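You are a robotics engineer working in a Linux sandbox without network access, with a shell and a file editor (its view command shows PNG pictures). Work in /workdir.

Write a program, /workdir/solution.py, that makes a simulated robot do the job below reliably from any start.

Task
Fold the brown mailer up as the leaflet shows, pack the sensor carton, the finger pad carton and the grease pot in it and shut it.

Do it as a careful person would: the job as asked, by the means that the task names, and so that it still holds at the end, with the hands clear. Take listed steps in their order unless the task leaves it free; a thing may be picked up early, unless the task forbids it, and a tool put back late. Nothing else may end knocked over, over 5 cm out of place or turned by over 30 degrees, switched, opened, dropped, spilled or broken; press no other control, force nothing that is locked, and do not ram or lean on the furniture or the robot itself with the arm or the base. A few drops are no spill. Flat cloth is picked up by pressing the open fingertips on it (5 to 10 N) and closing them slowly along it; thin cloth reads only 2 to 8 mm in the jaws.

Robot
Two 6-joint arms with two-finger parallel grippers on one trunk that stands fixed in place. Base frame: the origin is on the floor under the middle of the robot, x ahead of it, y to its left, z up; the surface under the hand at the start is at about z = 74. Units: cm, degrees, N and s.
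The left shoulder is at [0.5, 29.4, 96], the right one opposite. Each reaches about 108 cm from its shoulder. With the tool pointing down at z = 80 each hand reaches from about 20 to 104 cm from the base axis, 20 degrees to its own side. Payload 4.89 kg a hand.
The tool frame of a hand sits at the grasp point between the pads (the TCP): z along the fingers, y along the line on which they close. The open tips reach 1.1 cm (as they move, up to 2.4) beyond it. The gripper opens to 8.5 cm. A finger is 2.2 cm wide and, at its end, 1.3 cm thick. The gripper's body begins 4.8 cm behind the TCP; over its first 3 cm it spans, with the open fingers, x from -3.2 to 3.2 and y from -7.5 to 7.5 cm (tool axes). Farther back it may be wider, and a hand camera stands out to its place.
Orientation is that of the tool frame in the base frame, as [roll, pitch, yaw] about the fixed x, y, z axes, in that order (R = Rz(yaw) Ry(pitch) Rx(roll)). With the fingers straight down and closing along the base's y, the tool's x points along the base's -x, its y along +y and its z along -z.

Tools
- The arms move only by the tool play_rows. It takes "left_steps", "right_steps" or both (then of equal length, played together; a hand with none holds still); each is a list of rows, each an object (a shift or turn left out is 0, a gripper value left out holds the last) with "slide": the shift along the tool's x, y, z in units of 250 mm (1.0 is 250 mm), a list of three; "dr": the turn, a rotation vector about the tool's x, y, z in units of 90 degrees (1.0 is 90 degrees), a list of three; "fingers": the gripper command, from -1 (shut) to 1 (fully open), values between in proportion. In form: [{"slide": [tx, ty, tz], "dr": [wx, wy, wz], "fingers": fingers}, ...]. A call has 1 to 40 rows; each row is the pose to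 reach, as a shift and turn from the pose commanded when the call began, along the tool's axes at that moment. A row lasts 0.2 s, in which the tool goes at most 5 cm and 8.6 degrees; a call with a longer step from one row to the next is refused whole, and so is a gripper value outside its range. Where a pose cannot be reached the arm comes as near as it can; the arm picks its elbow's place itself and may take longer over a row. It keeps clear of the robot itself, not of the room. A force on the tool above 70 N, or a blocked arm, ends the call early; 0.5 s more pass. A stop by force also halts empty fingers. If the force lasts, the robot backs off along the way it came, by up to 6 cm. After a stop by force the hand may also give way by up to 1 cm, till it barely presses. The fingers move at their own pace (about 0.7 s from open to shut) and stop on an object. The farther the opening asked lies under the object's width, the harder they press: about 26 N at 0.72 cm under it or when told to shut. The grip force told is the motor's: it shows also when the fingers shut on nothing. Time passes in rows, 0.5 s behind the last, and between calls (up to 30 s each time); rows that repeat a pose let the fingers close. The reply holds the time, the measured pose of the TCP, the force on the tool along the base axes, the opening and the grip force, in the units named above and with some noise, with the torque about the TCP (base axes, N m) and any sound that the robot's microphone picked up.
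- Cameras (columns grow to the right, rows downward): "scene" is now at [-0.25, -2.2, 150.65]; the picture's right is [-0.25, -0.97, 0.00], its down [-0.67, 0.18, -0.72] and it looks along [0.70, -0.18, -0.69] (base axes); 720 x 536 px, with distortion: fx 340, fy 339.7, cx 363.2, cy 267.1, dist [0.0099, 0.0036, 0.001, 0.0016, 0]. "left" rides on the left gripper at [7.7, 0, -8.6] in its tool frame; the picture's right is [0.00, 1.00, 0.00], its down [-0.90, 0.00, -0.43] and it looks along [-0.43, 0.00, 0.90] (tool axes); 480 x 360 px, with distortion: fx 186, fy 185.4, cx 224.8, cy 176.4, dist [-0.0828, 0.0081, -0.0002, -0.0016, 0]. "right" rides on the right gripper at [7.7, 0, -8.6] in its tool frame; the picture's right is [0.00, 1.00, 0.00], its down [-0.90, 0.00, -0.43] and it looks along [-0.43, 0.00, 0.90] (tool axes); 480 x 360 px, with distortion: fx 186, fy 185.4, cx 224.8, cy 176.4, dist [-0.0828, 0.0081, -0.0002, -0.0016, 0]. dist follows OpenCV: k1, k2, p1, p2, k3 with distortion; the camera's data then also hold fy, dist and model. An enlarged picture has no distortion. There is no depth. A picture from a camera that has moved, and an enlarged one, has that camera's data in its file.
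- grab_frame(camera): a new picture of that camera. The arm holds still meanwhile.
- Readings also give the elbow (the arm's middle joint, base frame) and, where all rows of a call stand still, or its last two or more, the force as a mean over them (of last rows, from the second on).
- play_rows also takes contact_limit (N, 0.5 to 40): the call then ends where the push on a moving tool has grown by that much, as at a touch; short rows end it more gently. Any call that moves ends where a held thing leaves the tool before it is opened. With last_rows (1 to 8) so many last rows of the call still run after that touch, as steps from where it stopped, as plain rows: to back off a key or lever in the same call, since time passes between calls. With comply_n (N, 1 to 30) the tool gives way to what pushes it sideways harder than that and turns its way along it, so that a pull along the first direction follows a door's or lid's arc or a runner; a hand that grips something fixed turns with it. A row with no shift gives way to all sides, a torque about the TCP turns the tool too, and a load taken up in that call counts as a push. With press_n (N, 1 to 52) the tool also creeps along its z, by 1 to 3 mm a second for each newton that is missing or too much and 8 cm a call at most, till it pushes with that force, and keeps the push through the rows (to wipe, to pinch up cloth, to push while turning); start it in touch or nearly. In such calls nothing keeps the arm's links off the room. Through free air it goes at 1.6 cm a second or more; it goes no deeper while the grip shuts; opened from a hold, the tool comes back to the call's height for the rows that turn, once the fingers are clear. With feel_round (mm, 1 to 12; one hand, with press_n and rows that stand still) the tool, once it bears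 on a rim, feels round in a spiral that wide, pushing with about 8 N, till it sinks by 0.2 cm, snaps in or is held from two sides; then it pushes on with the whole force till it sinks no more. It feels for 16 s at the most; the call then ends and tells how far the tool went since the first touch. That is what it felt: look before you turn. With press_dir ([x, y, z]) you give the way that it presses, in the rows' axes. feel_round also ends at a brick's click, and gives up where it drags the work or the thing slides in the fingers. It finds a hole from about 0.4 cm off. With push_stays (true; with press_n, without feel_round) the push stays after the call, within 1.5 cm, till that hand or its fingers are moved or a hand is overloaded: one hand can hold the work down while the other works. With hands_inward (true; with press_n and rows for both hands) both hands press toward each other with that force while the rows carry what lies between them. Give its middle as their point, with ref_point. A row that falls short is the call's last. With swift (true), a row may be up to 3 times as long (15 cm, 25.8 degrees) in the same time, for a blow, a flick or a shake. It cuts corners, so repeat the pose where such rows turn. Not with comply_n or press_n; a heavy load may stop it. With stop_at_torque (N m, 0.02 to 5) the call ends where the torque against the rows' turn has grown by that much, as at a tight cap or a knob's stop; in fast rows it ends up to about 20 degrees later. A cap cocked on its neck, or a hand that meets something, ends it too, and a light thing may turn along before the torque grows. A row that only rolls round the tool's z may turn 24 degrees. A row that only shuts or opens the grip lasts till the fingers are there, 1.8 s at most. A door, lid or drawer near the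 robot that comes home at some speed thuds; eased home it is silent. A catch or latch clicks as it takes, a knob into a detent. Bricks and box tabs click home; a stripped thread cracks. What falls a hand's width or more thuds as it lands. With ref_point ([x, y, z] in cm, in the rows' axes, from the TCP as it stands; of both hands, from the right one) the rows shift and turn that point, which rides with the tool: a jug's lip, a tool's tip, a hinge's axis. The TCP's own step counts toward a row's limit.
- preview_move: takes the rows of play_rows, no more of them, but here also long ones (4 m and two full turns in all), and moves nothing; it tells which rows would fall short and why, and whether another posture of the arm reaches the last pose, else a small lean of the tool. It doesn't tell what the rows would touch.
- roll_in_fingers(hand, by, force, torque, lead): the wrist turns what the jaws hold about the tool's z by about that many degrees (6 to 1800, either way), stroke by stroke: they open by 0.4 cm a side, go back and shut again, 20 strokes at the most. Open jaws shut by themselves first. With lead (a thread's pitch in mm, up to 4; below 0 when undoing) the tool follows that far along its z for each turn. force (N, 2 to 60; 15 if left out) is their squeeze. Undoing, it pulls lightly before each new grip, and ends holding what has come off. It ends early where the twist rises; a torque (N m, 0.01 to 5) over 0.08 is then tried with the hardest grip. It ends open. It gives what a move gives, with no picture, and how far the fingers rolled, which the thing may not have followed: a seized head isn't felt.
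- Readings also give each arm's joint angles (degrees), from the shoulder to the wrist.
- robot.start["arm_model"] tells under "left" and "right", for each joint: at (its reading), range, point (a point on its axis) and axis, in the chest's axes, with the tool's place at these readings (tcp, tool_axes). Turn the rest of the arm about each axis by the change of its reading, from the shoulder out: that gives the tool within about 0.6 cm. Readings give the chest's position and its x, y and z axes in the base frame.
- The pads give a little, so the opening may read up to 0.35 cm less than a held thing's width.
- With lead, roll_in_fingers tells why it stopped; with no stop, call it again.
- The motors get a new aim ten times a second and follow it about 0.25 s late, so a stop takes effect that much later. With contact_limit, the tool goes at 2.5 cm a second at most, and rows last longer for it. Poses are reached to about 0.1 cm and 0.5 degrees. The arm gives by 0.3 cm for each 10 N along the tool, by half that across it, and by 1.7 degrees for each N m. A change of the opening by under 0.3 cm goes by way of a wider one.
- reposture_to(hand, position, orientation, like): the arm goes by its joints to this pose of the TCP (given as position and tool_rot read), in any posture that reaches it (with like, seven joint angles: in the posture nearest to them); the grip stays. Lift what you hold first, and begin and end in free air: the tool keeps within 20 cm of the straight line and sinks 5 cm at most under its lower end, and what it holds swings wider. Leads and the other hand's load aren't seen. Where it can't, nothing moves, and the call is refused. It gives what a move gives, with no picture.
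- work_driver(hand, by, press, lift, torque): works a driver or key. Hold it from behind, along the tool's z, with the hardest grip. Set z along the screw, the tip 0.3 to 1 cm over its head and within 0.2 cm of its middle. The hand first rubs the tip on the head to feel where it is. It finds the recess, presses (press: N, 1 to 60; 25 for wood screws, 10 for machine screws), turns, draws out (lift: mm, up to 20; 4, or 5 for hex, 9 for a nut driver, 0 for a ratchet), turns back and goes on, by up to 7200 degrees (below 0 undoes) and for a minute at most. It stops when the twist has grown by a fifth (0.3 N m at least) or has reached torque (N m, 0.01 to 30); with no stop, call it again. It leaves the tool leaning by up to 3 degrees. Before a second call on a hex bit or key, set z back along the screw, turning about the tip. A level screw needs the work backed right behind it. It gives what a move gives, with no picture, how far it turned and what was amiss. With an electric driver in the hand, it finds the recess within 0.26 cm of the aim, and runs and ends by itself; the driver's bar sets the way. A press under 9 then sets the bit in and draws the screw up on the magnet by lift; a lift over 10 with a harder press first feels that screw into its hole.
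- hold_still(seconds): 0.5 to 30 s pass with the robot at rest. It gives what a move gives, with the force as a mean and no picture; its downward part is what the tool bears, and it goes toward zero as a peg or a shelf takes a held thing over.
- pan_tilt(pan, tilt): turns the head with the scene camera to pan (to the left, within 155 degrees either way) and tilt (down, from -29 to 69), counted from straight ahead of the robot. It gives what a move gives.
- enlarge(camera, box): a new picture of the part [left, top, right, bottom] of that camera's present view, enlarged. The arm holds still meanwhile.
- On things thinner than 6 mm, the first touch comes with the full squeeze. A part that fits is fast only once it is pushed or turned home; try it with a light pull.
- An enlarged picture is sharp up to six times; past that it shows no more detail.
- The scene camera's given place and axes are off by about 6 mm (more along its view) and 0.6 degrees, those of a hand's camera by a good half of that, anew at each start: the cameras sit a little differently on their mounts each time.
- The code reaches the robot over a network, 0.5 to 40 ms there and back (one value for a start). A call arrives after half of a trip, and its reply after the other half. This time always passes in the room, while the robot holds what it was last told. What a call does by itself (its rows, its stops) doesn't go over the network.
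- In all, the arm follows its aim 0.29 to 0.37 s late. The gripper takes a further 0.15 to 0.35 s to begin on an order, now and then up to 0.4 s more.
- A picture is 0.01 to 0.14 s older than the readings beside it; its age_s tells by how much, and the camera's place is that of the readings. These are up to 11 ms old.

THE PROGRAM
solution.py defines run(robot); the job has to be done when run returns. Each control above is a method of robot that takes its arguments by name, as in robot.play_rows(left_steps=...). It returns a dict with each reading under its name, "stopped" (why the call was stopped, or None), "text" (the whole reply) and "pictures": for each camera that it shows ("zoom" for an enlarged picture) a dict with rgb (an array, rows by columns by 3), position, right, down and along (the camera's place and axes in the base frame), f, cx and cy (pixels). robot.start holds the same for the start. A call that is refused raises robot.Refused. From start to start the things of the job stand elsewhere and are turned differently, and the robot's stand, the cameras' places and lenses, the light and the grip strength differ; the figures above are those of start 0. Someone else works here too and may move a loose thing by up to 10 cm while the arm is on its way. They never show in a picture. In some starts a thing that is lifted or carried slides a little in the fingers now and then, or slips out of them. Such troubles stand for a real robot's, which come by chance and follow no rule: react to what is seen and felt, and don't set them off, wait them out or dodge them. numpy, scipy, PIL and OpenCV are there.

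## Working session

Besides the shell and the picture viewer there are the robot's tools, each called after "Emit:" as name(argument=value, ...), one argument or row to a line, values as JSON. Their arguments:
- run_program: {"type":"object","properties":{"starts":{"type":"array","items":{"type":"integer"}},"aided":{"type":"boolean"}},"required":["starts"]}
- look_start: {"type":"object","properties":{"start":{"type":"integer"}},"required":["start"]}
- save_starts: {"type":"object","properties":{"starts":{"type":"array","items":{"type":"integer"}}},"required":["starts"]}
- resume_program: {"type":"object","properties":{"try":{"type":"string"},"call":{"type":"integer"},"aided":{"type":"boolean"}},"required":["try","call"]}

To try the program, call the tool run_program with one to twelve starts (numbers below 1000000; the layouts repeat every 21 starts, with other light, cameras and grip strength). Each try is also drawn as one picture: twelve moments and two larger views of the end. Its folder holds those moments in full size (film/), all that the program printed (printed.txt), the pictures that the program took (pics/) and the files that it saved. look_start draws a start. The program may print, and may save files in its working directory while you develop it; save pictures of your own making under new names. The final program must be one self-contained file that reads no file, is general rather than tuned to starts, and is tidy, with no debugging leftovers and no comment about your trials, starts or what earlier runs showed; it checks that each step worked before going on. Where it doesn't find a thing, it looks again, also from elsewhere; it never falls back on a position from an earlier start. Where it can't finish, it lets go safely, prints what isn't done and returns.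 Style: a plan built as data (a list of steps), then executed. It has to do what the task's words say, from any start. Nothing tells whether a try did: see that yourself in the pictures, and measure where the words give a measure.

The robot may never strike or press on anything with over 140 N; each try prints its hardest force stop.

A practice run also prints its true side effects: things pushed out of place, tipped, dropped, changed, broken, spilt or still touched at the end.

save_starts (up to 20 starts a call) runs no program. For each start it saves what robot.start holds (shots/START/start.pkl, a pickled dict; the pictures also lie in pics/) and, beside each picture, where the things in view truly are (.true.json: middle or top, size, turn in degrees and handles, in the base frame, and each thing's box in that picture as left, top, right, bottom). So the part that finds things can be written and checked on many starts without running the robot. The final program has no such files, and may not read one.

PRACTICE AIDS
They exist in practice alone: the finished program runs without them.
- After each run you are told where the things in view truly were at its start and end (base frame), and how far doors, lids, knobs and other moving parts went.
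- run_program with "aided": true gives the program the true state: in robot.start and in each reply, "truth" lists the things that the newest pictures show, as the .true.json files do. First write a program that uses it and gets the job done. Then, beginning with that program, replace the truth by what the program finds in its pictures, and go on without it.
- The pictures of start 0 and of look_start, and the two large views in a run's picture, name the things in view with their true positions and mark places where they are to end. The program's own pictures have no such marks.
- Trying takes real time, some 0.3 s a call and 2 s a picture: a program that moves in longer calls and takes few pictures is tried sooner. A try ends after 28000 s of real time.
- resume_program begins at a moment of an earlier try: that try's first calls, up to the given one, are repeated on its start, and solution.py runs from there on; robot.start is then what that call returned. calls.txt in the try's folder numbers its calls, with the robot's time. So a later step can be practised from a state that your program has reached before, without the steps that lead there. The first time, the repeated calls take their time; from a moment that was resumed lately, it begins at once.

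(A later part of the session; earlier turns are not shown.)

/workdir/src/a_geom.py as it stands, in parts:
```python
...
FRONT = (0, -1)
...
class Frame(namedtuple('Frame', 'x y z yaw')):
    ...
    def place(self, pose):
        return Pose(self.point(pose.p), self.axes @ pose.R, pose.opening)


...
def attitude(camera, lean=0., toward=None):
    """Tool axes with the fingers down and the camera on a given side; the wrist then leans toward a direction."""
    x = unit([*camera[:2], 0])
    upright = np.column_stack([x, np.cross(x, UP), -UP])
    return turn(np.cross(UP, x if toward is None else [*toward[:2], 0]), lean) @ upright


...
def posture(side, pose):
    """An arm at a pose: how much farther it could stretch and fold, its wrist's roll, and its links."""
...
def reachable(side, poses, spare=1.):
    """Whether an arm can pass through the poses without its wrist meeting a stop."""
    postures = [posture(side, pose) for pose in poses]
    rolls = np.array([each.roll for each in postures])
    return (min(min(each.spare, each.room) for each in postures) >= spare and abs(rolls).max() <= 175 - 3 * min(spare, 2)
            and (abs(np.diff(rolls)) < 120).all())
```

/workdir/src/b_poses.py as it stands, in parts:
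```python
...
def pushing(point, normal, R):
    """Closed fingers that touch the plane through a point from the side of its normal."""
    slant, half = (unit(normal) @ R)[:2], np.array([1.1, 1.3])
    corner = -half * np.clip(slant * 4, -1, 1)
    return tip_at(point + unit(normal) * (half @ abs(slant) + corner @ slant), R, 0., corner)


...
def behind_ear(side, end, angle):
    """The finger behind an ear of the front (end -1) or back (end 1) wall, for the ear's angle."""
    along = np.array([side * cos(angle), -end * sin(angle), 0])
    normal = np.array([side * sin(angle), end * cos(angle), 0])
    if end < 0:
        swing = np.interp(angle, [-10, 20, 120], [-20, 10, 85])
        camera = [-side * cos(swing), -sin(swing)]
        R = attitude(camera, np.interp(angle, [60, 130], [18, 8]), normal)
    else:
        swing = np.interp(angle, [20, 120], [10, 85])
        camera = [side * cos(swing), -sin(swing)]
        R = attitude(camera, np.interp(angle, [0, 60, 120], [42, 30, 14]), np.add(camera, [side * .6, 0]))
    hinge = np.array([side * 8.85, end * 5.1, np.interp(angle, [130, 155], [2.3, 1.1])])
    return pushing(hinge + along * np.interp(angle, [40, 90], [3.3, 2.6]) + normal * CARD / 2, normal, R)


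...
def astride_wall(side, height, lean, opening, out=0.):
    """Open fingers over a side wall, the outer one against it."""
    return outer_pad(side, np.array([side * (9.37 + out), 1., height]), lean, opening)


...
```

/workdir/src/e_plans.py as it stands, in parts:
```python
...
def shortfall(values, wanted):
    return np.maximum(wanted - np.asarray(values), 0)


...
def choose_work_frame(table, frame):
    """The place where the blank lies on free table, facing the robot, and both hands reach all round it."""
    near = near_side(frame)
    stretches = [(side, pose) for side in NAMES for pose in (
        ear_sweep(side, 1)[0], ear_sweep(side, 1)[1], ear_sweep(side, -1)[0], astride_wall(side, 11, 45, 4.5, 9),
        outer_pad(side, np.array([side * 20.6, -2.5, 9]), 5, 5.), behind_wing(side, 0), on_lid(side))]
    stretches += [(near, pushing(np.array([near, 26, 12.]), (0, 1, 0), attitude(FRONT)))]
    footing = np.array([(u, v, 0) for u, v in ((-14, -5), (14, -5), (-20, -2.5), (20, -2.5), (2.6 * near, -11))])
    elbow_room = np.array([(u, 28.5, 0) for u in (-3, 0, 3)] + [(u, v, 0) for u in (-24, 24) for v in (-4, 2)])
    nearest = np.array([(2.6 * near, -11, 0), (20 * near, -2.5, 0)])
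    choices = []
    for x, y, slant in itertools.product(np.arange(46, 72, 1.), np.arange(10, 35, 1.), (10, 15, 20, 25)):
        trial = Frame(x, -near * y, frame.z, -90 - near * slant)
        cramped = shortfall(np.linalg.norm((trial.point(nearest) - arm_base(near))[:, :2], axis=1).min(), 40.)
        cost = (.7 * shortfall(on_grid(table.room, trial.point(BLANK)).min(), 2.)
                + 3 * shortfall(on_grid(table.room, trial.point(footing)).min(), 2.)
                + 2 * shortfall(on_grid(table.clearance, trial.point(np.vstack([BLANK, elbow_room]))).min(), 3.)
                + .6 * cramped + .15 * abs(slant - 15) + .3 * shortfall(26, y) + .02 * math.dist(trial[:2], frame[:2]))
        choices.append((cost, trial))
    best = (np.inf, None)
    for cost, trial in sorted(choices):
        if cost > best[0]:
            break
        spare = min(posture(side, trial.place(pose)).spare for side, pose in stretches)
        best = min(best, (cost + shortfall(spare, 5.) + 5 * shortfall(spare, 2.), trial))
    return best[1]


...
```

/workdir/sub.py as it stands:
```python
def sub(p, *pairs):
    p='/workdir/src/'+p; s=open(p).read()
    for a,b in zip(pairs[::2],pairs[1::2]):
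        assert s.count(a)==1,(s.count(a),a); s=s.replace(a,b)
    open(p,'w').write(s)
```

```bash
cd /workdir && cat src/c_eyes.py; cat src/x_debug.py
```

```text
# ------------------------------------------------------------------------------------------------------------ seeing

CELL = .5
GRID = np.stack(np.meshgrid(np.arange(10, 135, CELL), np.arange(-110, 110, CELL), indexing='ij'), -1)


def on_grid(values, points):
    """Reads a map of the table's plane at points."""
    index = (np.asarray(points)[..., :2] - GRID[0, 0]) / CELL
    return ndimage.map_coordinates(values, np.moveaxis(index, -1, 0), order=1, mode='nearest')


def sample(image, pixels):
    pixels = np.clip(pixels, -9, 9999).astype(np.float32)
    return cv2.remap(image, pixels[..., 0], pixels[..., 1], cv2.INTER_LINEAR, borderMode=cv2.BORDER_CONSTANT)


def painted(shape, polygons):
    mask = np.zeros(shape[:2], np.uint8)
    for polygon in polygons:
        cv2.fillPoly(mask, [np.round(np.clip(polygon, -9999, 9999) * 8).astype(np.int32)], 1, shift=3)
    return mask.astype(np.float32)


def slopes_of(image):
    smooth = cv2.GaussianBlur(image, (0, 0), 1.)
    return np.array([cv2.Sobel(smooth, cv2.CV_32F, *order) / 8 for order in ((1, 0), (0, 1))])


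class View:
    """A picture with its camera's place. The mount is that camera's error: a shift and a turn along its own axes."""

    def __init__(self, camera, picture, mount, balls):
        self.camera, self.mount, self.lens = camera, mount, picture
        self.position = np.array(picture['position'], float)
        self.axes = np.column_stack([picture['right'], picture['down'], picture['along']])
        self.logs = np.log(cv2.GaussianBlur(np.asarray(picture['rgb'], np.float32), (0, 0), .8) + 10)
        self.tone = self.logs @ np.float32([1, .3, -1])
        self.slopes = slopes_of(self.logs[..., 1])
        self.clear = np.pad(np.ones(np.subtract(self.tone.shape, 4), np.float32), 2)
        centres = (balls[:, :3] - self.position) @ self.axes
        for centre, radius in zip(centres, balls[:, 3] * 1.2):
            if centre[2] > radius * 1.2:
                across = unit(np.cross(centre, (0, 1, 0)))
                rim = [centre + radius * (across * cos(a) + np.cross(unit(centre), across) * sin(a))
                       for a in range(0, 360, 30)]
                self.clear *= 1 - painted(self.clear.shape, [self.pixels(np.array(rim))])

    def pixels(self, rays):
        x, y = (np.clip(rays[..., i] / np.maximum(rays[..., 2], .1), -1.9, 1.9) for i in (0, 1))
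        lens = self.lens
        if lens.get('dist') is not None:
            k1, k2, p1, p2, k3 = lens['dist']
            r2 = x * x + y * y
            gain = 1 + r2 * (k1 + r2 * (k2 + r2 * k3))
            x, y = (x * gain + 2 * p1 * x * y + p2 * (r2 + 2 * x * x),
                    y * gain + 2 * p2 * x * y + p1 * (r2 + 2 * y * y))
        return np.stack([lens['cx'] + lens['f'] * x, lens['cy'] + lens.get('fy', lens['f']) * y], -1) - .5

    def project(self, points, mount=None):
        mount = self.mount if mount is None else mount
        return self.pixels(((points - self.position) @ self.axes - mount[:3]) @ cv2.Rodrigues(np.radians(mount[3:]))[0])

    def scale(self, points):
        """Pixels to a cm at the points."""
        return self.lens['f'] / np.maximum((points - self.position) @ self.axes[:, 2], 1.)

    def plane(self, height):
        """The pixels of the grid's points on a level plane."""
        return self.project(np.dstack([GRID, np.full(GRID.shape[:2], height)]))

    def silhouette(self, faces):
        """Those of the faces' outline points that lie on the visible silhouette, and their outward normals."""
        outlines = [self.project(face) for face in faces]
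        mask, pixels = painted(self.tone.shape, outlines), np.vstack(outlines)
        ahead = np.vstack([np.roll(outline, -1, 0) - outline for outline in outlines])
        behind = np.vstack([outline - np.roll(outline, 1, 0) for outline in outlines])
        lengths = np.linalg.norm(ahead, axis=1) + 1e-6
        normals = ahead[:, ::-1] * (1, -1) / lengths[:, None]
        straight = (ahead * behind).sum(1) > .9 * lengths * np.linalg.norm(behind, axis=1)
        steps = np.maximum(.12 * self.scale(np.vstack(faces)), 1.3)[:, None, None] * np.array([-3, -1, 1, 3])[:, None]
        probes = pixels[:, None] + normals[:, None] * steps
        inward = sample(mask, probes) @ [1, 1, -1, -1]
        keep = straight & (abs(inward) > 1.6) & (sample(self.clear, probes).min(1) > .5)
        return np.flatnonzero(keep), (normals * np.sign(inward)[:, None])[keep]

    def unhidden(self, points, faces):
        """Whether each of the points lies behind none of the faces."""
        rays, pixels, free = points - self.position, self.project(points)[None], np.ones(len(points), bool)
        for face in faces:
            normal = np.linalg.svd(face - face[0], full_matrices=False)[2][2]
            beyond = (points - face[0]) @ normal / (rays @ normal + 1e-9) * np.linalg.norm(rays, axis=1)
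            free &= (beyond < .4) | (sample(painted(self.tone.shape, [self.project(face)]), pixels)[0] < .5)
        return free

    def edges(self, image, points, normals, reach):
        """The pixels where an image falls off along the normals within reach of the points, and how steeply."""
        if not len(points):
            return np.zeros((0, 2)), np.zeros(0)
        pixels, step = self.project(points), np.maximum(self.scale(points) * max(.05, reach / 25), .5)
        offsets = np.arange(-31, 32) * step[:, None]
        probes = pixels[:, None] + normals[:, None] * offsets[..., None]
        falls = -ndimage.gaussian_filter1d(sample(image, probes), 2., order=1, axis=1) * 5
        falls *= ndimage.minimum_filter1d(sample(self.clear, probes), 7, axis=1) > .99
        nearness = np.exp(-.5 * (offsets / (self.scale(points) * reach)[:, None]) ** 2)
        peaks = (falls >= np.roll(falls, 1, 1)) & (falls >= np.roll(falls, -1, 1))
        rows, best = np.arange(len(points)), np.argmax((np.tanh(falls / .25) * nearness * peaks)[:, 1:-1], 1) + 1
        before, peak, after = (falls[rows, best + k] for k in (-1, 0, 1))
        fine = np.clip((after - before) / (2 * (2 * peak - before - after) + 1e-6), -.5, .5)
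        return pixels + normals * (offsets[rows, best] + fine * step)[:, None], np.maximum(peak, 0)


def fit_outline(views, images, model, guess, spread, reaches=(1.5, 1., .6, .4, .3, .3)):
    """Fits a model's values, each known to within a spread, so that its silhouette lies on the images' edges.

    The model turns values into faces and the cameras' mounts. Gives the values and the part of the silhouette found.
    """
    guess, spread = np.append(guess, .05), np.append(spread, .05)
    values, support = guess.copy(), 0.
    for reach in reaches:
        faces, mounts = model(values[:-1])
        points, matches = np.vstack(faces), []
        for view, image in zip(views, images):
            view.mount = mounts.get(view.camera, view.mount)
            index, normals = view.silhouette(faces)
            matches.append((view, index, normals, *view.edges(image, points[index], normals, reach)))

        def misses(trial):
            outlines, trial_mounts = model(trial[:-1])
            dots = np.vstack(outlines)
            return np.concatenate([((found - seen.project(dots[which], trial_mounts.get(seen.camera))) * out).sum(1)
                                   / seen.scale(dots[which]) - trial[-1] for seen, which, out, found, _ in matches])

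        strength = np.clip(np.concatenate([match[-1] for match in matches]) / .06 - .3, 0, 1)
        if len(strength) < 12:
            return guess[:-1], 0.
        miss = misses(values)
        slopes = np.column_stack([(misses(values + nudge) - miss) * 100 for nudge in np.diag(spread / 100)])
        change = np.zeros(len(values))
        for _ in range(6):
            weights = strength / (1 + ((miss + slopes @ change) / (reach * .6)) ** 2) ** 2 / (reach * .6) ** 2
            normal = slopes.T @ (slopes * weights[:, None]) + np.eye(len(values))
            change = -np.linalg.solve(normal, slopes.T @ (weights * miss) + (values - guess) / spread)
        values += change * spread
        support = np.mean(strength * (abs(miss + slopes @ change) < .25))
    return values[:-1], support


def search_mailer(views, folds, height, near=None):
    """Searches the table's plane for the mailer's silhouette, everywhere or round a frame."""
    field = 0
    for view in views:
        pixels = view.plane(height)
        slopes = slopes_of(sample(view.tone, pixels)) * cv2.erode(sample(view.clear, pixels), np.ones((5, 5)))
        field = field + slopes / (np.hypot(*slopes) + .03)
    centre = Frame(0, 0, height, 0) if near is None else near
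    eye = views[0].position - centre.origin
    allowed = True if near is None else np.linalg.norm(GRID - near[:2], axis=2) < 14
    faces, best = mailer_faces(folds), (-np.inf, None)
    for yaw in centre.yaw + (np.arange(0, 360, 4) if near is None else np.arange(-44, 45, 4)):
        turned = [face @ turn(UP, yaw).T for face in faces]
        shadows = [eye + (face - eye) * (eye[2] / (eye[2] - face[:, 2:])) for face in turned]
        kernels = slopes_of(painted((161, 161), [shadow[:, 1::-1] / CELL + 80 for shadow in shadows]))
        scores = sum(cv2.filter2D(part, -1, kernel) for part, kernel in zip(field, kernels)) * allowed
        if scores.max() > best[0]:
            best = (scores.max(), Frame(*GRID[np.unravel_index(scores.argmax(), scores.shape)], height, yaw))
    return best[1]


def fit_mailer(views, frame, folds, loose=(), **options):
    """Refines the mailer's frame and the angles of its loose creases; also gives the part of its silhouette found."""
    def unpack(values):
        return Frame(*values[:2], frame.z, values[2]), {**folds, **dict(zip(loose, values[3:]))}

    def model(values):
        trial, angles = unpack(values)
        return [trial.point(face) for face in mailer_faces(angles)], {}

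    guess = [frame.x, frame.y, frame.yaw, *(folds.get(name, 0.) for name in loose)]
    values, support = fit_outline(views, [view.tone for view in views], model, guess, [2, 2, 5] + [8] * len(loose),
                                  **options)
    return *unpack(values), support


def crease_evidence(view, frame, folds, crease, angle):
    """How well a view's lines bear out the panels that hang on a crease, were it at an angle; below 0 they don't."""
    faces, swung = ([frame.point(face) for face in mailer_faces({**folds, crease: angle + more})] for more in (0, 10))
    points = np.vstack(faces)
    swing = np.linalg.norm(np.vstack(swung) - points, axis=1)
    own = (swing > .15) & (KDTree(points[swing < 1e-6]).query(points)[0] > .45)
    if not own.any():
        return 0.
    along = np.vstack([view.project(np.roll(face, -1, 0)) - view.project(np.roll(face, 1, 0)) for face in faces])[own]
    points, lengths = points[own], np.linalg.norm(along, axis=1) + 1e-6
    normals, scale = along[:, ::-1] * (1, -1) / lengths[:, None], view.scale(points)
    probes = view.project(points)[:, None] + normals[:, None] * np.outer(scale, np.linspace(-.25, .25, 5))[..., None]
    across = sum(sample(slopes, probes) * normals[:, [i]] for i, slopes in enumerate(view.slopes))
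    weights = lengths / scale * (sample(view.clear, probes).min(1) > .5) * view.unhidden(points, faces)
    return weights @ (np.tanh(abs(across).max(1) * scale / .3) - .4) / math.sqrt(weights.sum() + 4)


def footprint(frame, folds):
    """The map of the table's plane under the mailer."""
    return painted(GRID.shape, [((frame.point(face)[:, :2] - GRID[0, 0]) / CELL)[:, ::-1]
                                for face in mailer_faces(folds)]) > 0


def distance_to(cells):
    return ndimage.distance_transform_edt(~cells) * CELL


def against_table(view, bare, height):
    """A view's red, blue and brightness, as logarithms relative to the cells of the map where the table is bare."""
    pixels = view.plane(height)
    seen = bare & (sample(view.clear, pixels) > .99)
    logs = view.logs - np.median(sample(view.logs, pixels)[seen] if seen.sum() > 100 else view.logs.reshape(-1, 3), 0)
    return logs[..., 0] - logs[..., 1], logs[..., 2] - logs[..., 1], logs[..., 1]


def near_sides(votes, frame):
    """The map of what lies behind those two edges of the table that face the robot."""
    steps = np.arange(-75, 75.)
    square, best = np.stack(np.meshgrid(steps, steps, [0], indexing='ij'), -1)[:, :, 0], (-np.inf, None)
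    for yaw in heading(frame) - np.arange(0, 90, 1.):
        corner = frame._replace(yaw=yaw)
        sums = np.pad(on_grid(votes, corner.point(square)).cumsum(0).cumsum(1), ((1, 0), (1, 0)))
        far, left = 90, 90
        for _ in range(2):
            inner = sums[far, left] - sums[:75, [left]] - sums[far, :75] + sums[:75, :75]
            near, right = np.unravel_index(inner.argmax(), inner.shape)
            outer = sums[76:, 76:] - sums[near, 76:] - sums[76:, [right]] + sums[near, right]
            far, left = np.add(np.unravel_index(outer.argmax(), outer.shape), 76)
        if outer.max() > best[0]:
            best = (outer.max(), Frame(*corner.point([near - 75.5, right - 75.5, 0]), yaw))
    return (((GRID - best[1][:2]) @ best[1].axes[:2, :2]) > 0).all(2)


def map_table(views, frame):
    """Maps the free part of the table top, the place of the flat blank included."""
    beside = distance_to(footprint(frame, {}))
    votes = 0
    for view in views:
        pixels = view.plane(frame.z)
        red, blue, light = (sample(image, pixels) for image in against_table(view, abs(beside - 4) < 2, frame.z))
        seen = sample(view.clear, pixels) > .99
        plain = ((abs(cv2.GaussianBlur(red - blue, (0, 0), 1.)) < .09) & (light > -.55) & (light < .25)
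                 & (ndimage.gaussian_gradient_magnitude(light, 1.) < .03))
        labels = ndimage.label(ndimage.binary_opening(plain & seen, np.ones((4, 4))) | (beside < 3))[0]
        joined = (labels == labels[beside == 0].max()) & (plain | (beside < 2))
        votes = votes + np.where(ndimage.binary_dilation(joined, iterations=2), 1., np.where(plain, -.4, -1.)) * seen
    top = ((votes > 0) | (beside < 2)) & near_sides(np.clip(votes, -1, 1), frame)
    labels = ndimage.label(ndimage.binary_closing(top, np.ones((3, 3))))[0]
    return labels == labels[beside == 0].max()


def item_images(view, item, bare, height):
    """How much each pixel has an item's colour, and how much it has that colour or belongs to its pale top."""
    red, blue, light = against_table(view, bare, height)
    bright = np.clip(light / .2 - .6, 0, 1)
    strength = {'red': red - .05 + np.minimum(blue + .08, 0), 'blue': (blue - red) * .9,
                'yellow': (-blue - 1.7 * abs(red)) * (1.6 + 2.6 * bright)}[item.colour]
    colour = np.clip(strength / .25 - .3, 0, 1) * view.clear
    pale = bright * np.clip(1.7 - (red - blue) / .06, 0, 1) * view.clear
    body = colour if item.round else np.minimum(colour + pale, 1)
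    return colour, np.maximum(body, ndimage.binary_fill_holes(body > .5))


def find_item(view, item, bare, height, region):
    """Looks for an item in a region of the map; gives how well it fits, from 0 to 1, and its frame."""
    colour, body = item_images(view, item, bare, height)
    blobs = cv2.GaussianBlur(sample(colour, view.plane(height + item.height / 2)), (0, 0), 1.8 / CELL)
    peaks = (blobs == ndimage.maximum_filter(blobs, 9)) & (blobs > .04) & region
    faces, found = item.faces(), (0., None)
    corners = np.array([face[0] for face in faces[1:]])
    corners = np.vstack([corners, corners + UP * item.height])
    steps = np.arange(-9, 9.1, .2)

    def model(values):
        return [Frame(*values[:2], height, values[2]).point(face) for face in faces], {}

    for x, y in GRID[peaks][np.argsort(-blobs[peaks])[:6]]:
        centre = np.array([x, y, height + item.height / 2])
        pixel, scale = view.project(centre), view.scale(centre)
        window = pixel + np.stack(np.meshgrid(steps, steps), -1) * scale
        shows, clear, tinted = (sample(image, window) > .5 for image in (body, view.clear, colour))
        shows = ndimage.binary_closing(shows, np.ones((4, 4))) & (ndimage.distance_transform_edt(~tinted) < 17)
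        labels = ndimage.label(shows)[0]
        blob = np.isin(labels, labels[30:61, 30:61][tinted[30:61, 30:61]]) & (labels > 0)
        weights = np.where(clear, 1., .3) * np.where(tinted, 1.5, np.where(blob, .6, 1.))

        def match(frame):
            """The overlap of the blob with the item's silhouette."""
            hull = cv2.convexHull(((view.project(frame.point(corners)) - pixel) / scale * 5 + 45).astype(np.float32))
            inside = painted(blob.shape, [hull[:, 0]]) > 0
            return weights[inside & blob].sum() / weights[inside | blob].sum()

        best = Frame(x, y, height, 0.)
        for step in (1.2, .6, .3):
            trials = itertools.product((-step, 0, step), (-step, 0, step), range(0, 1 if item.round else 180, 15))
            best = max((Frame(best.x + dx, best.y + dy, height, yaw) for dx, dy, yaw in trials), key=match)
        values, _ = fit_outline([view], [body], model, [best.x, best.y, best.yaw], [1, 1, 15], (.6, .4, .3))
        refined = Frame(*values[:2], height, values[2])
        best = refined if match(refined) > match(best) - .05 else best
        found = max(found, (match(best), best), key=lambda each: each[0])
    return found



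import pickle, traceback, time, os
LOG = open('log.txt', 'w')
feel = []; TRUTH = {}; SEEN = set(); NCALL = [0]; JOB = [None]; STEP = ['']
def note(*a):
    print(*[x if not isinstance(x, Frame) else f'({x.x:.1f} {x.y:.1f} {x.yaw:.1f})' for x in a], file=LOG, flush=True)
def take_truth(r):
    if r.get('truth') is not None and r.get('truth') != []:
        SEEN.clear()
        for t in r['truth']:
            n = t['name'].replace('brown mailer ', '')
            if n in TRUTH and 'now' not in t and 'inside' not in n and math.dist(t['centre'], TRUTH[n]['centre']) > 1.5 and JOB[0] and min(math.dist(r.get(h + '_position', (0, 0, 0)), t['centre']) for h in ('left', 'right')) > (16 if 'mailer' in n else 4) and 'left_position' in r:
                note(f'#{NCALL[0]} JUMP', n, TRUTH[n]['centre'], t['centre'], np.round(r['left_position']), np.round(r['right_position']))
            TRUTH[n] = t; SEEN.add(n)
def noted(rig, tool, r):
    NCALL[0] += 1; take_truth(r)
    if r.get('stopped') and 'changed by' not in r['stopped']: note(f'#{NCALL[0]}   stop:', r['stopped'][11:75])
    extra = [l for l in r['text'].split('\n') if 'heard' in l or 'short' in l]
    if extra: note('   !!', ' | '.join(extra)[:160])
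def true_frame():
    m = TRUTH.get('brown mailer')
    if not m: return None
    A = [[0, 0]]; B = [m['centre'][:2]]
    for k, uv in {'left outer wall': (-9.08, 0), 'right outer wall': (9.08, 0), 'front wall': (0, -5.1), 'back wall': (0, 5.1)}.items():
        if k in SEEN: A.append(uv); B.append(TRUTH[k]['pivot'][:2])
    A = np.array(A) @ [1, 1j]; B = np.array(B) @ [1, 1j]
    w = np.sum((B - B.mean()) * np.conj(A - A.mean())) + 70 * np.exp(1j * math.radians(m['yaw'])); w /= abs(w); c = B.mean() - w * A.mean()
    return Frame(c.real, c.imag, 74., math.degrees(np.angle(w)))
LAST = {}
def show(job, tag):
    rig = job.rig; out = [f"#{NCALL[0]} {rig.reading['t']:.0f}s {tag}"]; F = job.frame
    for s in NAMES:
        f = job.force(s)
        if np.linalg.norm(f - LAST.get(s, 0)) > 2.5: out.append(f"{NAMES[s][0]}F[{f[0]:.0f} {f[1]:.0f} {f[2]:.0f}]"); LAST[s] = f
    for s in NAMES:
        if rig.reading[NAMES[s] + '_finger_force'] > 3 and tag.startswith('pinch') and rig.pose(s).opening > .05: out.append(f"{NAMES[s][0]}o{rig.pose(s).opening:.2f}")
    for k, t in sorted(TRUTH.items()):
        if 'now' in t and k in SEEN and abs(t['now'] - LAST.get(k, 0)) >= 2.5:
            LAST[k] = t['now']; out.append(''.join(w[0] for w in k.split()).upper() + f"={t['now']:.0f}")
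    T = true_frame()
    if T:
        e = [*F.local(T.origin)[:2], wrap(T.yaw - F.yaw)]
        if tag.startswith(('found', 'calib', 'survey')) or np.abs((np.array(e) - LAST.get('e', 0)) / [1, 1, 5]).max() > .18:
            out.append(f'e[{e[0]:.2f} {e[1]:.2f} {e[2]:.1f}]'); LAST['e'] = np.array(e)
        for it in ITEMS:
            if it.name in SEEN:
                t = TRUTH[it.name]; q = T.local(t['centre'])
                if abs(q[0]) < 11 and abs(q[1]) < 8 and np.linalg.norm(q - LAST.get(it, 99)) > .3:
                    LAST[it] = q; out.append(f"{it.name[0]}({q[0]:.1f} {q[1]:.1f} {q[2]:.1f} {wrap(t['yaw'] - T.yaw, 180):.0f})")
    note(*out)
def sighted(job, item, camera, fit, frame):
    t = TRUTH.get(item.name); e = ''
    if t and frame: e = f"e[{frame.x - t['centre'][0]:.2f} {frame.y - t['centre'][1]:.2f} {0 if item.round else wrap(frame.yaw - t['yaw'], 180):.0f}]"
    note(f'#{NCALL[0]} sight {item.name[0]} {camera} {fit:.2f}', frame, e)
def seen(rig, camera, picture, balls):
    job = JOB[0]
    pickle.dump(dict(camera=camera, picture={k: v for k, v in picture.items() if k != 'rgb'}, png=cv2.imencode('.png', np.asarray(picture['rgb']))[1], balls=balls, mount=rig.mounts[camera],
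                     truth=dict(TRUTH), true=true_frame() and tuple(true_frame()), step=STEP[0], frame=job.frame and tuple(job.frame), folds=dict(job.folds)), open(f'view_{NCALL[0]:03d}_{camera}.pkl', 'wb'))
def unsafe(rig, paths):
    poses = dict(rig.aims); g = 99
    for k in range(max(map(len, paths.values()))):
        poses.update({side: path[k] for side, path in paths.items() if k < len(path)}); g = min(g, gap(*(arm_balls(s, p) for s, p in poses.items())))
    note('UNSAFE gap', round(g, 1), [(s, round(min(posture(s, p).spare for p in v), 1), round(max(abs(posture(s, p).roll) for p in v))) for s, v in paths.items()])
def failed(job, trouble):
    note('TROUBLE', trouble, [f'{f.name}:{f.lineno}' for f in traceback.extract_tb(trouble.__traceback__)][1:])
    if job.frame: show(job, 'failed')
def ended(job):
    if job.frame: show(job, 'end')
def skip(job, index, step):
    if JOB[0] is None:
        JOB[0] = job; take_truth(job.rig.robot.start)
        if RESUME:
            st = pickle.loads(RESUME); NCALL[0] = st['ncall']; LAST['from'] = st['index']
            job.frame, job.goal, job.near, job.folds = Frame(*st['frame']), Frame(*st['goal']), st['near'], st['folds']
            job.table = Table(np.unpackbits(st['top'])[:GRID[..., 0].size].reshape(GRID.shape[:2]) > 0, {ITEMS[i]: Frame(*f) for i, f in st['items0']})
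            job.table.items = {ITEMS[i]: Frame(*f) for i, f in st['items']}
            job.rig.mounts = st['mounts']; job.rig.lenses = {c: dict(l, rgb=np.zeros(l['rgb'], np.uint8)) for c, l in st['lenses'].items()}
            job.rig.lens_poses = {s: Pose(*p) for s, p in st['lens_poses'].items()}; job.rig.aims = {s: Pose(*p) for s, p in st['aims'].items()}
    if index < LAST.get('from', 0) or index > UNTIL: return True
    STEP[0] = step.name; note(f'== {index} {step.name} at call {NCALL[0]}')
    if job.table:
        LAST.setdefault('items0', [(ITEMS.index(i), tuple(f)) for i, f in job.table.items.items()])
        pickle.dump(dict(ncall=NCALL[0], index=index, frame=tuple(job.frame), goal=tuple(job.goal), near=job.near, folds=job.folds, top=np.packbits(job.table.bare), items0=LAST['items0'],
                         items=[(ITEMS.index(i), tuple(f)) for i, f in job.table.items.items()], mounts=job.rig.mounts, lenses={c: dict(l, rgb=np.shape(l['rgb'])) for c, l in job.rig.lenses.items()},
                         lens_poses={s: tuple(p) for s, p in job.rig.lens_poses.items()}, aims={s: tuple(p) for s, p in job.rig.aims.items()}), open(f'state_{index}.pkl', 'wb'))
    return False
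```

```bash
cd /workdir && cat build ot sec; for t in t4 t7 t9 t10 t11 t_common; do echo "--- $t"; cat src/$t.py; done; ls runs | tail -12
```

```text
#!/usr/bin/env python3
"""build [final] [until=N] [resume=RUN:STEP]"""
import sys,glob,re,py_compile,pickle
a=dict((x.split('=')+[''])[:2] for x in sys.argv[1:])
t=''.join(open(f).read() for f in sorted(glob.glob('/workdir/src/[a-g]_*.py')))
if 'final' in a:
    t=''.join(l for l in t.splitlines(True) if not l.rstrip().endswith('#D'))
    t=re.sub(r'\n{4,}','\n\n\n',t)
else:
    st=None
    if 'resume' in a:
        run,k=a['resume'].split(':'); d=glob.glob(f"/workdir/runs/{run}*")[0]; st=open(f'{d}/state_{k}.pkl','rb').read(); print('try',d.split('/')[-1],'call',pickle.loads(st)['ncall'])
    t+=open('/workdir/src/x_debug.py').read()+f"RESUME = {st!r}\nUNTIL = {a.get('until',99)}\n"
open('/workdir/solution.py','w').write(t); py_compile.compile('/workdir/solution.py',doraise=True); print(len(t.splitlines()),'lines')
#!/bin/bash
mkdir -p /tmp/fake; cd /tmp/fake; f=$1; shift; cat /workdir/src/[a-f]_*.py /workdir/src/t_common.py /workdir/src/$f > t_$$.py; python3 t_$$.py "$@"; rm t_$$.py
#!/bin/bash
# sec RUN from to
awk -v a="^== $2 " -v b="^== $3 " '$0~a{p=1} $0~b{p=0} p' /workdir/runs/$1/log.txt | grep -v '^==' | sed -E 's/^#([0-9]+) [0-9]+s /\1 /; s/  +/ /g' | cut -c1-${4:-110} | tr '\n' '|'; echo
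--- t4
ims=[]
for s in STARTS[:21]:
    V=start_views(s); T=truth(s); m=T['brown mailer']; F=Frame(*m['centre'][:2],74.,m['yaw']); t0=time.time()
    items={it:Frame(*T[it.name]['centre'][:2],74.,T[it.name]['yaw']) for it in ITEMS}
    tb=Table(map_table(V,F),items); G=choose_work_frame(tb,F); t1=time.time(); path,side,pose=choose_slide(tb,F,G); t2=time.time()
    v=V[0]; im=sample(v.lens['rgb'],v.plane(74.)).copy(); edge=lambda m:m&~ndimage.binary_erosion(m)
    im[edge(tb.clearance>0)]=(255,0,0); im[edge(tb.inside>0)]=(255,0,255); im[edge(footprint(G,{}))]=(0,255,0)
    sw=np.any([footprint(f,{}) for f in path],0); im[edge(sw)]=(0,255,255)
    out=f'{s:2d} G {G.x:.0f} {G.y:.0f} {G.yaw:.0f} room {on_grid(tb.room,G.point(BLANK)).min():.1f} n{len(path)} h{side} clr {min(on_grid(tb.clearance,f.point(BLANK)).min() for f in path):.1f} over {min(on_grid(tb.room,f.point(BLANK)).min() for f in path):.1f}'
    for it in ITEMS:
        ob=np.array([[*f[:2],74.5,2.9] for o,f in items.items() if o!=it])
        g=choose_grasp(it,items[it],tb,ob)
        if not g: out+=' | NONE'; continue
        k=posture(*g); out+=f" | {g[0]} l{math.degrees(math.acos(-g[1].R[2,2])):.0f} m{wrap(heading(g[1].R[:,1])-items[it].yaw,90):.0f} sp{k.spare:.0f} r{k.roll:.0f}"
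        p=choose_parking(it,tb,g[0],sw|(distance_to(footprint(G,{}))<4)); cv2.circle(im,tuple(((p-GRID[0,0])/CELL)[::-1].astype(int).tolist()),4,{'b':(0,0,255),'y':(255,255,0),'r':(255,0,0)}[it.colour[0]],1)
    y0=190 if F.y>20 else 60; ims.append(im[::-1,y0:y0+240][:,::-1]); print(out)
print(t1-t0,t2-t1); save(ims,7)
--- t7
import collections
def hanging_on(name):
    names=[name]
    for other,panel in PANELS.items():
        if panel.parent in names: names.append(other)
    return [list(PANELS).index(n) for n in names]
def visible(view, faces, points):
    eye=view.position; rays=points-eye; pix=view.project(points); ok=np.ones(len(points),bool)
    for face in faces:
        c=face.mean(0); n=np.linalg.svd(face-c,full_matrices=False)[2][2]
        t=((c-eye)@n)/(rays@n+1e-9)
        inside=sample(painted(view.tone.shape,[view.project(face)]),pix[None])[0]>.5
        ok&=~(inside&((1-t)*np.linalg.norm(rays,axis=1)>.4))
    return ok
def scan(view,frame,folds,name,angles,G):
    out=[]
    for a in angles:
        faces=[frame.point(f) for f in mailer_faces({**folds,name:a})]
        moved=np.vstack(mailer_faces({**folds,name:a+10}))
        pts=np.vstack(faces); sel=np.linalg.norm(frame.point(moved)-pts,axis=1)>.15
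        t=np.vstack([view.project(np.roll(f,-1,0))-view.project(np.roll(f,1,0)) for f in faces])[sel]; pts=pts[sel]
        L=np.linalg.norm(t,axis=1)+1e-6; n=t[:,::-1]*(1,-1)/L[:,None]
        pr=view.project(pts)[:,None]+n[:,None]*(view.scale(pts)[:,None]*np.linspace(-.25,.25,5))[...,None]
        s=np.max([abs(sample(gx,pr)*n[:,:1]+sample(gy,pr)*n[:,1:]).max(1)*w for gx,gy,w in G],0)*view.scale(pts)
        w=L/view.scale(pts)*(sample(view.clear,pr).min(1)>.5)*visible(view,faces,pts)
        out.append((w*(np.tanh(s/.3)-.4)).sum()/np.sqrt(w.sum()+4))
    return np.array(out)
def grads(v):
    return [(cv2.Sobel(i,cv2.CV_32F,1,0)/8,cv2.Sobel(i,cv2.CV_32F,0,1)/8,w) for i,w in ((cv2.GaussianBlur(v.logs[...,1],(0,0),1.),1),)]
CH={'raise the back wall':['back wall','front wall'],'raise the front wall':['front wall','left front ear','right front ear','left back ear','right back ear'],
 'fold the far ears in':['left front ear','right front ear','left back ear','right back ear'],
 "fold the lid's wings and tuck flap":['left lid wing','right lid wing','lid','tuck flap'],'shut the lid':['lid']}
A=np.arange(-50,131,5); res=collections.defaultdict(list)
for run in sorted(glob.glob('/workdir/runs/042*'))+['/workdir/runs/036_start10']:
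    for f in sorted(glob.glob(run+'/view_*_scene.pkl')):
        d=pickle.load(open(f,'rb'))
        if d['step'] not in CH: continue
        v=load_file(f); T={k:t['now'] for k,t in d['truth'].items() if 'now' in t}
        F=fit_mailer([v],Frame(*d['frame']),T)[0]; G=grads(v)
        for n in CH[d['step']]:
            s=scan(v,F,T,n,A,G); far=abs(A-T[n])>25
            res[n+(' up' if T[n]>45 else ' flat')].append(f"{T[n]:.0f}>{A[s.argmax()]}({s[abs(A-T[n])<9].max():.1f}/{s[far].max():.1f})")
for k,v in sorted(res.items()): print(k,' '.join(v))
--- t9
exec(open('/workdir/src/g_run.py').read())
def note(*a): pass
show=noted=seen=sighted=ended=note; feel=[]
def unsafe(rig, paths):
    poses = dict(rig.aims); g = 99
    for k in range(max(map(len, paths.values()))):
        poses.update({side: path[k] for side, path in paths.items() if k < len(path)}); g = min(g, gap(*(arm_balls(s, p) for s, p in poses.items())))
    print('  UNSAFE gap', round(g, 1), [(s, round(min(posture(s, p).spare for p in v), 1), round(max(abs(posture(s, p).roll) for p in v))) for s, v in paths.items()])
class Fake:
    class Refused(Exception): pass
    def __init__(me,s):
        me.start=pickle.load(open(f'/workdir/shots/{s}/start.pkl','rb')); me.r=dict(me.start,text='',stopped=None); me.held=None; me.n=0
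    def play_rows(me,**k):
        me.r=dict(me.r,stopped=None,text='click'); me.n+=1
        for sd,h in NAMES.items():
            rows=k.get(h+'_steps')
            if not rows: continue
            assert len(rows)<=40
            P=read_pose(me.r,sd); a=np.zeros(3); Q=Rotation.identity()
            for row in rows:
                q=Rotation.from_rotvec(np.array(row['dr'])*np.pi/2)
                assert np.linalg.norm(np.array(row['slide'])-a)*25<=5.001,'long'; assert (Q.inv()*q).magnitude()<=np.radians(8.601)
                a=np.array(row['slide']); Q=q
                if 'fingers' in row: me.r[h+'_opening']=(row['fingers']+1)*4.25
            if k.get('contact_limit')==3.: a=a*.4; me.r['stopped']='touch'
            p=P.p+P.R@(a*25); me.r[h+'_position']=p.tolist(); me.r[h+'_tool_rot']=(Rotation.from_matrix(P.R)*Q).as_euler('xyz',degrees=True).tolist()
            me.r[h+'_wrist_force']=[0,0,k.get('press_n',0)]
            o=me.r[h+'_opening']
            if me.held and me.held[0]==sd:
                _,it,loc,dy=me.held; N=read_pose(me.r,sd)
                if o>it.width+.3: me.held=None
                else: me.r[h+'_opening']=it.width
                me.items[it]=Frame(*(N.p+N.R@loc)[:2],74.,heading(N.R[:,1])+dy)
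            elif o<.1 and P.opening>4:
                for it,f in me.items.items():
                    if math.dist(f[:2],p[:2])<3.5 and p[2]<78: me.held=(sd,it,P.R.T@(f.origin-p),f.yaw-heading(P.R[:,1])); me.r[h+'_opening']=it.width
        return me.r
    def hold_still(me,**k): return me.r
class J(Job):
    def find_mailer(self,*a,**k): pass
    def expect(self,a): self.folds.update(a)
    def calibrate(self):
        self.travel({-self.near: aside(-self.near).shifted([-self.near * 12, 0, 6])}, 20); self.travel({self.near: tip_at([self.near*2,6,22],attitude((self.near,0)))},14); self.stand_back()
    def pinch(self,side,poses,speed=4.5,hold=3): self.move(side,poses,speed,hold=hold)
    def force(self,side): return np.array([side*5.,0,5]) if self.step.startswith('raise and') else np.array([0,5.*(1 if 'back' in self.step else -1),0])
    def sight(self,item,*a):
        f=self.rig.robot.items[item]
        if self.step.startswith('push') and item.name in self.step:
            self.k=getattr(self,'k',0)+1
            if self.k%2==0: f=self.rig.robot.items[item]=Frame(*self.frame.point([5.5*(1 if item is SENSOR else -1),.4,0]),self.frame.yaw)
        self.table.items[item]=f; return True
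    def park(self,item,taken):
        a=self.table.items[item]; Job.park(self,item,taken); print(f' park{self.idx}:{item.name[0]}{math.dist(a[:2],self.table.items[item][:2]):.0f}',end='')
fit_mailer=lambda v,f,folds,**k:(f,folds,1.)
Rig.grab=lambda self,c:None
import traceback
for s in [int(a) for a in sys.argv[1:]] or STARTS[:21]:
    V=start_views(s); T=truth(s); m=T['brown mailer']; F=Frame(*m['centre'][:2],74.,m['yaw']); t0=time.time()
    items={it:Frame(*T[it.name]['centre'][:2],74.,T[it.name]['yaw']) for it in ITEMS}
    fake=Fake(s); fake.items=dict(items); job=J(fake); job.go_home(*NAMES); job.frame=F; job.near=near_side(F); job.table=Table(map_table(V,F),items); job.goal=choose_work_frame(job.table,F)
    print(s,end='')
    for job.idx,step in list(enumerate(PLAN))[1:]:
        job.step=step.name
        try: getattr(job,step.action.__name__)(*step.arguments); job.expect(step.creases)
        except Trouble as t: print('  TROUBLE',step.name,t,[f.name for f in traceback.extract_tb(t.__traceback__)][1:]); break
    print(' calls',fake.n,f'{time.time()-t0:.0f}s',flush=True)
--- t10
ims=[]
for r in sys.argv[1:]:
    st,tb=state(r,1); F=Frame(*st['frame']); G=Frame(*st['goal']); v=load_file(sorted(glob.glob(f'/workdir/runs/{r}/view_*_scene.pkl'))[2])
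    im=sample(v.lens['rgb'],v.plane(74.)).copy(); edge=lambda m:m&~ndimage.binary_erosion(m)
    path,side,pose=choose_slide(tb,F,G)
    im[edge(tb.clearance>0)]=(255,0,0); im[edge(tb.room>0)]=(255,0,255); im[edge(footprint(G,{}))]=(0,255,0); im[edge(np.any([footprint(f,{}) for f in path],0))]=(0,255,255)
    for f in path:
        P=f.place(pose)
        for k in (1,-1): q=((P.tip+P.R[:,1]*k*4.7)[:2]-GRID[0,0])/CELL; im[int(q[0]),int(q[1])]=(0,0,255)
    y0=190 if F.y>20 else 60; ims.append(cv2.resize(im[::-1,y0:y0+240][:,::-1],None,fx=2,fy=2,interpolation=cv2.INTER_NEAREST))
save(ims,3)
--- t11
for F in (Frame(46,29.4,74,-70),Frame(45,27.5,74,-75),Frame(46,29.4,74,-80),Frame(46,26,74,-80),Frame(46,23,74,-75)):
    s=-1; R=lambda p:round(posture(s,F.place(p)).room,1)
    print(F); print(' front ear',[R(p) for p in ear_sweep(s,-1)][::2]); print(' back ear',min(R(p) for p in ear_sweep(s,1)),
      'front',R(pushing(np.array([s*2.6,-11.2,0]),(0,-1,0),attitude(FRONT))),'side',R(outer_pad(s,np.array([s*20.7,-2.5,0]),5,5.)),'V',R(astride_wall(s,3.4,45,4.5,9)),
      'pinch',R(outer_pad(s,np.array([s*15,-.5,1]),32,0)),'flap',R(flap_holder(s)),'floor',R(floor_holder(s)),'aside',R(aside(s)),'wing',min(R(behind_wing(s,a)) for a in range(0,150,15)),
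      'shut',min(R(across_corner(s,143,t,3,2.5)) for t in (64,116)),R(behind_lid(s,163,3,20,4.5)),'before',R(tip_at([s*2.5,-11,7],attitude(FRONT))),'corner',R(tip_at([s*22,-9,7],attitude(FRONT))))
--- t_common
import pickle,glob,json,os,sys,time
from PIL import Image
def truth(s):
    T={}
    for f in glob.glob(f'/workdir/shots/{s}/pics/*.true.json'):
        for t in json.load(open(f))['things']: T[t['name']]=t
    return T
def read_pose(r,s):
    n=NAMES[s]; return Pose(np.array(r[n+'_position']),Rotation.from_euler('xyz',r[n+'_tool_rot'],degrees=True).as_matrix(),r[n+'_opening'])
def start_views(s):
    r=pickle.load(open(f'/workdir/shots/{s}/start.pkl','rb'))
    balls=np.vstack([arm_balls(k,read_pose(r,k)) for k in NAMES])
    return [View(c,r['pictures'][c],np.zeros(6),balls) for c in ('scene','left','right')]
STARTS=sorted(map(int,os.listdir('/workdir/shots')))
def save(ims,cols,name='/workdir/v.png'):
    h=max(i.shape[0] for i in ims); w=max(i.shape[1] for i in ims); o=np.zeros((h*((len(ims)+cols-1)//cols),w*cols,3),np.uint8)
    for k,i in enumerate(ims): o[k//cols*h:k//cols*h+i.shape[0],k%cols*w:k%cols*w+i.shape[1]]=i
    Image.fromarray(o).save(name)
def overlay(v,faces,col=(0,255,0),im=None):
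    if im is None: im=(v.lens['rgb']*(.6+.4*v.clear[...,None])).astype(np.uint8)
    i,n=v.silhouette(faces)
    for p in v.project(np.vstack(faces)[i]): cv2.circle(im,tuple(np.round(p).astype(int).tolist()),1,col,-1)
    return im
def load(run,call):
    f=glob.glob(f'/workdir/runs/{run}/view_{call:03d}_*.pkl')[0]; return load_file(f)
def load_file(f):
    d=pickle.load(open(f,'rb')); p=dict(d['picture'],rgb=cv2.imdecode(d['png'],1))
    v=View(d['camera'],p,d['mount'],d['balls']); v.d=d; return v
def state(run,k):
    st=pickle.load(open(f'/workdir/runs/{run}/state_{k}.pkl','rb'))
    return st,Table(np.unpackbits(st['top'])[:GRID[..., 0].size].reshape(GRID.shape[:2]) > 0, {ITEMS[i]: Frame(*f) for i, f in st['items0']})
042_start7
042_start8
043_start11
044_start105
044_start106
044_start107
044_start113
044_start116
044_start119
044_start120
044_start121
045_start11
```

```bash
cd /workdir && python3 - <<'EOF'
from sub import sub
sub('b_poses.py',
"""        R = attitude(camera, np.interp(angle, [60, 130], [18, 8]), normal)
""",
"""        R = attitude(camera, np.interp(angle, [50, 90, 130], [2, 12, 8]), normal)
""",
"""    hinge = np.array([side * 8.85, end * 5.1, np.interp(angle, [130, 155], [2.3, 1.1])])
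""",
"""    height = np.interp(angle, [50, 90, 130, 155], [3.1 if end < 0 else 2.3, 2.3, 2.3, 1.1])
    hinge = np.array([side * 8.85, end * 5.1, height])
""")
sub('a_geom.py',
"""    return (min(min(each.spare, each.room) for each in postures) >= spare and abs(rolls).max() <= 175 - 3 * min(spare, 2)
            and (abs(np.diff(rolls)) < 120).all())
""",
"""    return (min(min(each.spare, each.room) for each in postures) >= spare
            and abs(rolls).max() <= 175 - 3 * min(spare, 2) and (abs(np.diff(rolls)) < 120).all())
""")
sub('e_plans.py',
"""    footing = np.array(""",
"""    crouches = [behind_ear(near, -1, angle) for angle in (0, 30, 60, 90)] + [
        behind_ear(near, 1, 10), astride_wall(near, 3.4, 45, 4.5, 9),
        pushing(np.array([2.6 * near, -11.2, 0]), (0, -1, 0), attitude(FRONT))]
    footing = np.array(""",
"""        best = min(best, (cost + shortfall(spare, 5.) + 5 * shortfall(spare, 2.), trial))
""",
"""        room = min(posture(near, trial.place(pose)).room for pose in crouches)
        cost += shortfall(spare, 5.) + 5 * shortfall(spare, 2.) + shortfall(room, 2.) + 20 * shortfall(room, .5)
        best = min(best, (cost, trial))
""")
EOF
./ot t11.py; ./ot t4.py
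```

```text
Frame(x=46, y=29.4, z=74, yaw=-70)
 front ear [1.5, 1.2, 0.6, 0.6, 1.6, 3.1, 3.4, 3.5, 5.6, 7.9, 8.8, 9.3]
 back ear 0.4 front 2.1 side 2.3 V 9.0 pinch 4.6 flap 4.9 floor 3.6 aside 5.9 wing 9.5 shut 9.0 4.2 before 5.8 corner -0.8
Frame(x=45, y=27.5, z=74, yaw=-75)
 front ear [1.2, 1.0, 0.4, 0.5, 1.7, 3.2, 3.5, 3.7, 5.9, 8.1, 8.9, 9.3]
 back ear 0.8 front 1.5 side 2.7 V 10.2 pinch 5.5 flap 5.4 floor 3.2 aside 6.1 wing 10.6 shut 8.5 3.5 before 5.3 corner -0.4
Frame(x=46, y=29.4, z=74, yaw=-80)
 front ear [2.0, 2.0, 1.8, 2.2, 3.6, 5.2, 5.7, 6.2, 8.4, 10.2, 10.7, 10.9]
 back ear 4.0 front 1.0 side 6.1 V 15.2 pinch 10.1 flap 8.6 floor 3.5 aside 8.0 wing 15.3 shut 8.3 2.8 before 5.0 corner 2.4
Frame(x=46, y=26, z=74, yaw=-80)
 front ear [2.9, 2.8, 2.4, 2.6, 3.8, 5.4, 5.8, 6.1, 8.3, 10.3, 11.1, 11.4]
 back ear 3.6 front 2.6 side 5.5 V 13.2 pinch 8.6 flap 8.1 floor 4.8 aside 7.7 wing 13.5 shut 9.6 4.5 before 6.4 corner 1.8
Frame(x=46, y=23, z=74, yaw=-75)
 front ear [3.9, 3.5, 2.7, 2.5, 3.5, 4.9, 5.1, 5.1, 7.2, 9.6, 10.7, 11.2]
 back ear 1.5 front 5.0 side 3.4 V 8.3 pinch 4.6 flap 6.1 floor 6.2 aside 6.8 wing 8.9 shut 11.5 7.1 before 8.4 corner 0.1
 0 G 57 -30 -105 room 0.9 n22 h1 clr 1.8 over -0.2 | -1 l20 m0 sp4 r3 | 1 l30 m0 sp3 r29 | 1 l0 m-30 sp43 r21
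 1 G 64 -26 -110 room -3.0 n10 h1 clr 2.3 over -3.0 | 1 l30 m0 sp3 r31 | 1 l30 m0 sp2 r-1 | 1 l0 m10 sp40 r22
 2 G 54 25 -75 room 4.9 n17 h-1 clr 3.0 over 1.8 | -1 l0 m-0 sp40 r43 | -1 l10 m0 sp31 r-40 | -1 l0 m10 sp43 r-25
 3 G 64 -16 -105 room -0.3 n24 h1 clr 1.0 over -1.1 | -1 l0 m0 sp6 r-78 | -1 l10 m0 sp3 r-23 | 1 l0 m20 sp47 r23
 4 G 63 -21 -105 room 2.1 n17 h1 clr 2.3 over -0.5 | -1 l0 m0 sp3 r8 | -1 l40 m0 sp1 r-34 | 1 l0 m30 sp29 r17
 5 G 62 -10 -105 room -0.3 n7 h1 clr 2.1 over -0.3 | -1 l0 m0 sp11 r-95 | -1 l10 m0 sp3 r-7 | 1 l0 m-20 sp41 r23
 6 G 65 -12 -110 room -0.9 n12 h1 clr 1.9 over -3.0 | -1 l10 m0 sp4 r8 | -1 l30 m0 sp1 r9 | 1 l0 m30 sp45 r19
 7 G 59 -23 -105 room 1.8 n19 h1 clr 2.1 over -4.0 | -1 l0 m0 sp7 r58 | -1 l40 m0 sp2 r5 | 1 l0 m-10 sp50 r10
 8 G 63 -11 -105 room 0.7 n6 h1 clr 2.8 over 0.7 | 1 l10 m0 sp1 r57 | -1 l10 m0 sp4 r-3 | 1 l0 m-20 sp47 r24
 9 G 64 -17 -105 room 0.7 n18 h1 clr 1.1 over -2.3 | -1 l0 m0 sp8 r50 | -1 l20 m0 sp2 r64 | 1 l0 m40 sp40 r10
10 G 59 -22 -105 room 1.1 n6 h1 clr 2.4 over 1.1 | 1 l20 m0 sp3 r-8 | -1 l0 m0 sp8 r80 | 1 l0 m30 sp29 r19
11 G 49 26 -75 room -0.0 n29 h-1 clr -1.2 over -1.3 | -1 l0 m0 sp32 r38 | -1 l0 m0 sp42 r40 | -1 l0 m-10 sp36 r-8
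12 G 61 26 -75 room 2.6 n8 h-1 clr 6.6 over 1.3 | -1 l0 m0 sp35 r2 | -1 l0 m0 sp12 r3 | -1 l0 m20 sp20 r-2
13 G 61 -21 -105 room 1.8 n24 h1 clr 1.6 over -0.6 | -1 l0 m0 sp7 r17 | -1 l10 m-0 sp2 r-26 | 1 l0 m30 sp44 r11
14 G 47 30 -70 room 1.9 n9 h-1 clr 2.8 over 0.8 | -1 l0 m0 sp31 r-51 | -1 l0 m0 sp46 r-105 | -1 l0 m-30 sp33 r-20
15 G 60 -22 -105 room 1.8 n28 h1 clr 1.5 over -4.1 | -1 l20 m0 sp3 r34 | -1 l40 m0 sp1 r18 | 1 l0 m30 sp36 r14
16 G 65 -12 -110 room -1.2 n29 h-1 clr 0.9 over -1.2 | -1 l30 m-0 sp1 r-24 | -1 l0 m0 sp5 r-24 | 1 l0 m0 sp36 r23
17 G 52 27 -80 room 1.8 n20 h-1 clr 2.3 over -0.1 | -1 l0 m0 sp36 r-74 | -1 l0 m0 sp30 r7 | -1 l0 m30 sp55 r-21
18 G 65 -21 -105 room -0.7 n20 h1 clr 2.1 over -3.1 | -1 l0 m-0 sp2 r62 | -1 l30 m0 sp2 r-17 | 1 l0 m-20 sp29 r11
19 G 63 -20 -105 room 2.6 n16 h1 clr 1.5 over 1.1 | 1 l0 m0 sp3 r49 | -1 l20 m0 sp1 r-22 | 1 l0 m-10 sp47 r23
20 G 58 -22 -105 room 0.7 n12 h1 clr 1.8 over 0.7 | -1 l0 m0 sp2 r39 | -1 l10 m0 sp1 r-65 | 1 l0 m10 sp36 r8
1.9136676788330078 0.9213767051696777
```

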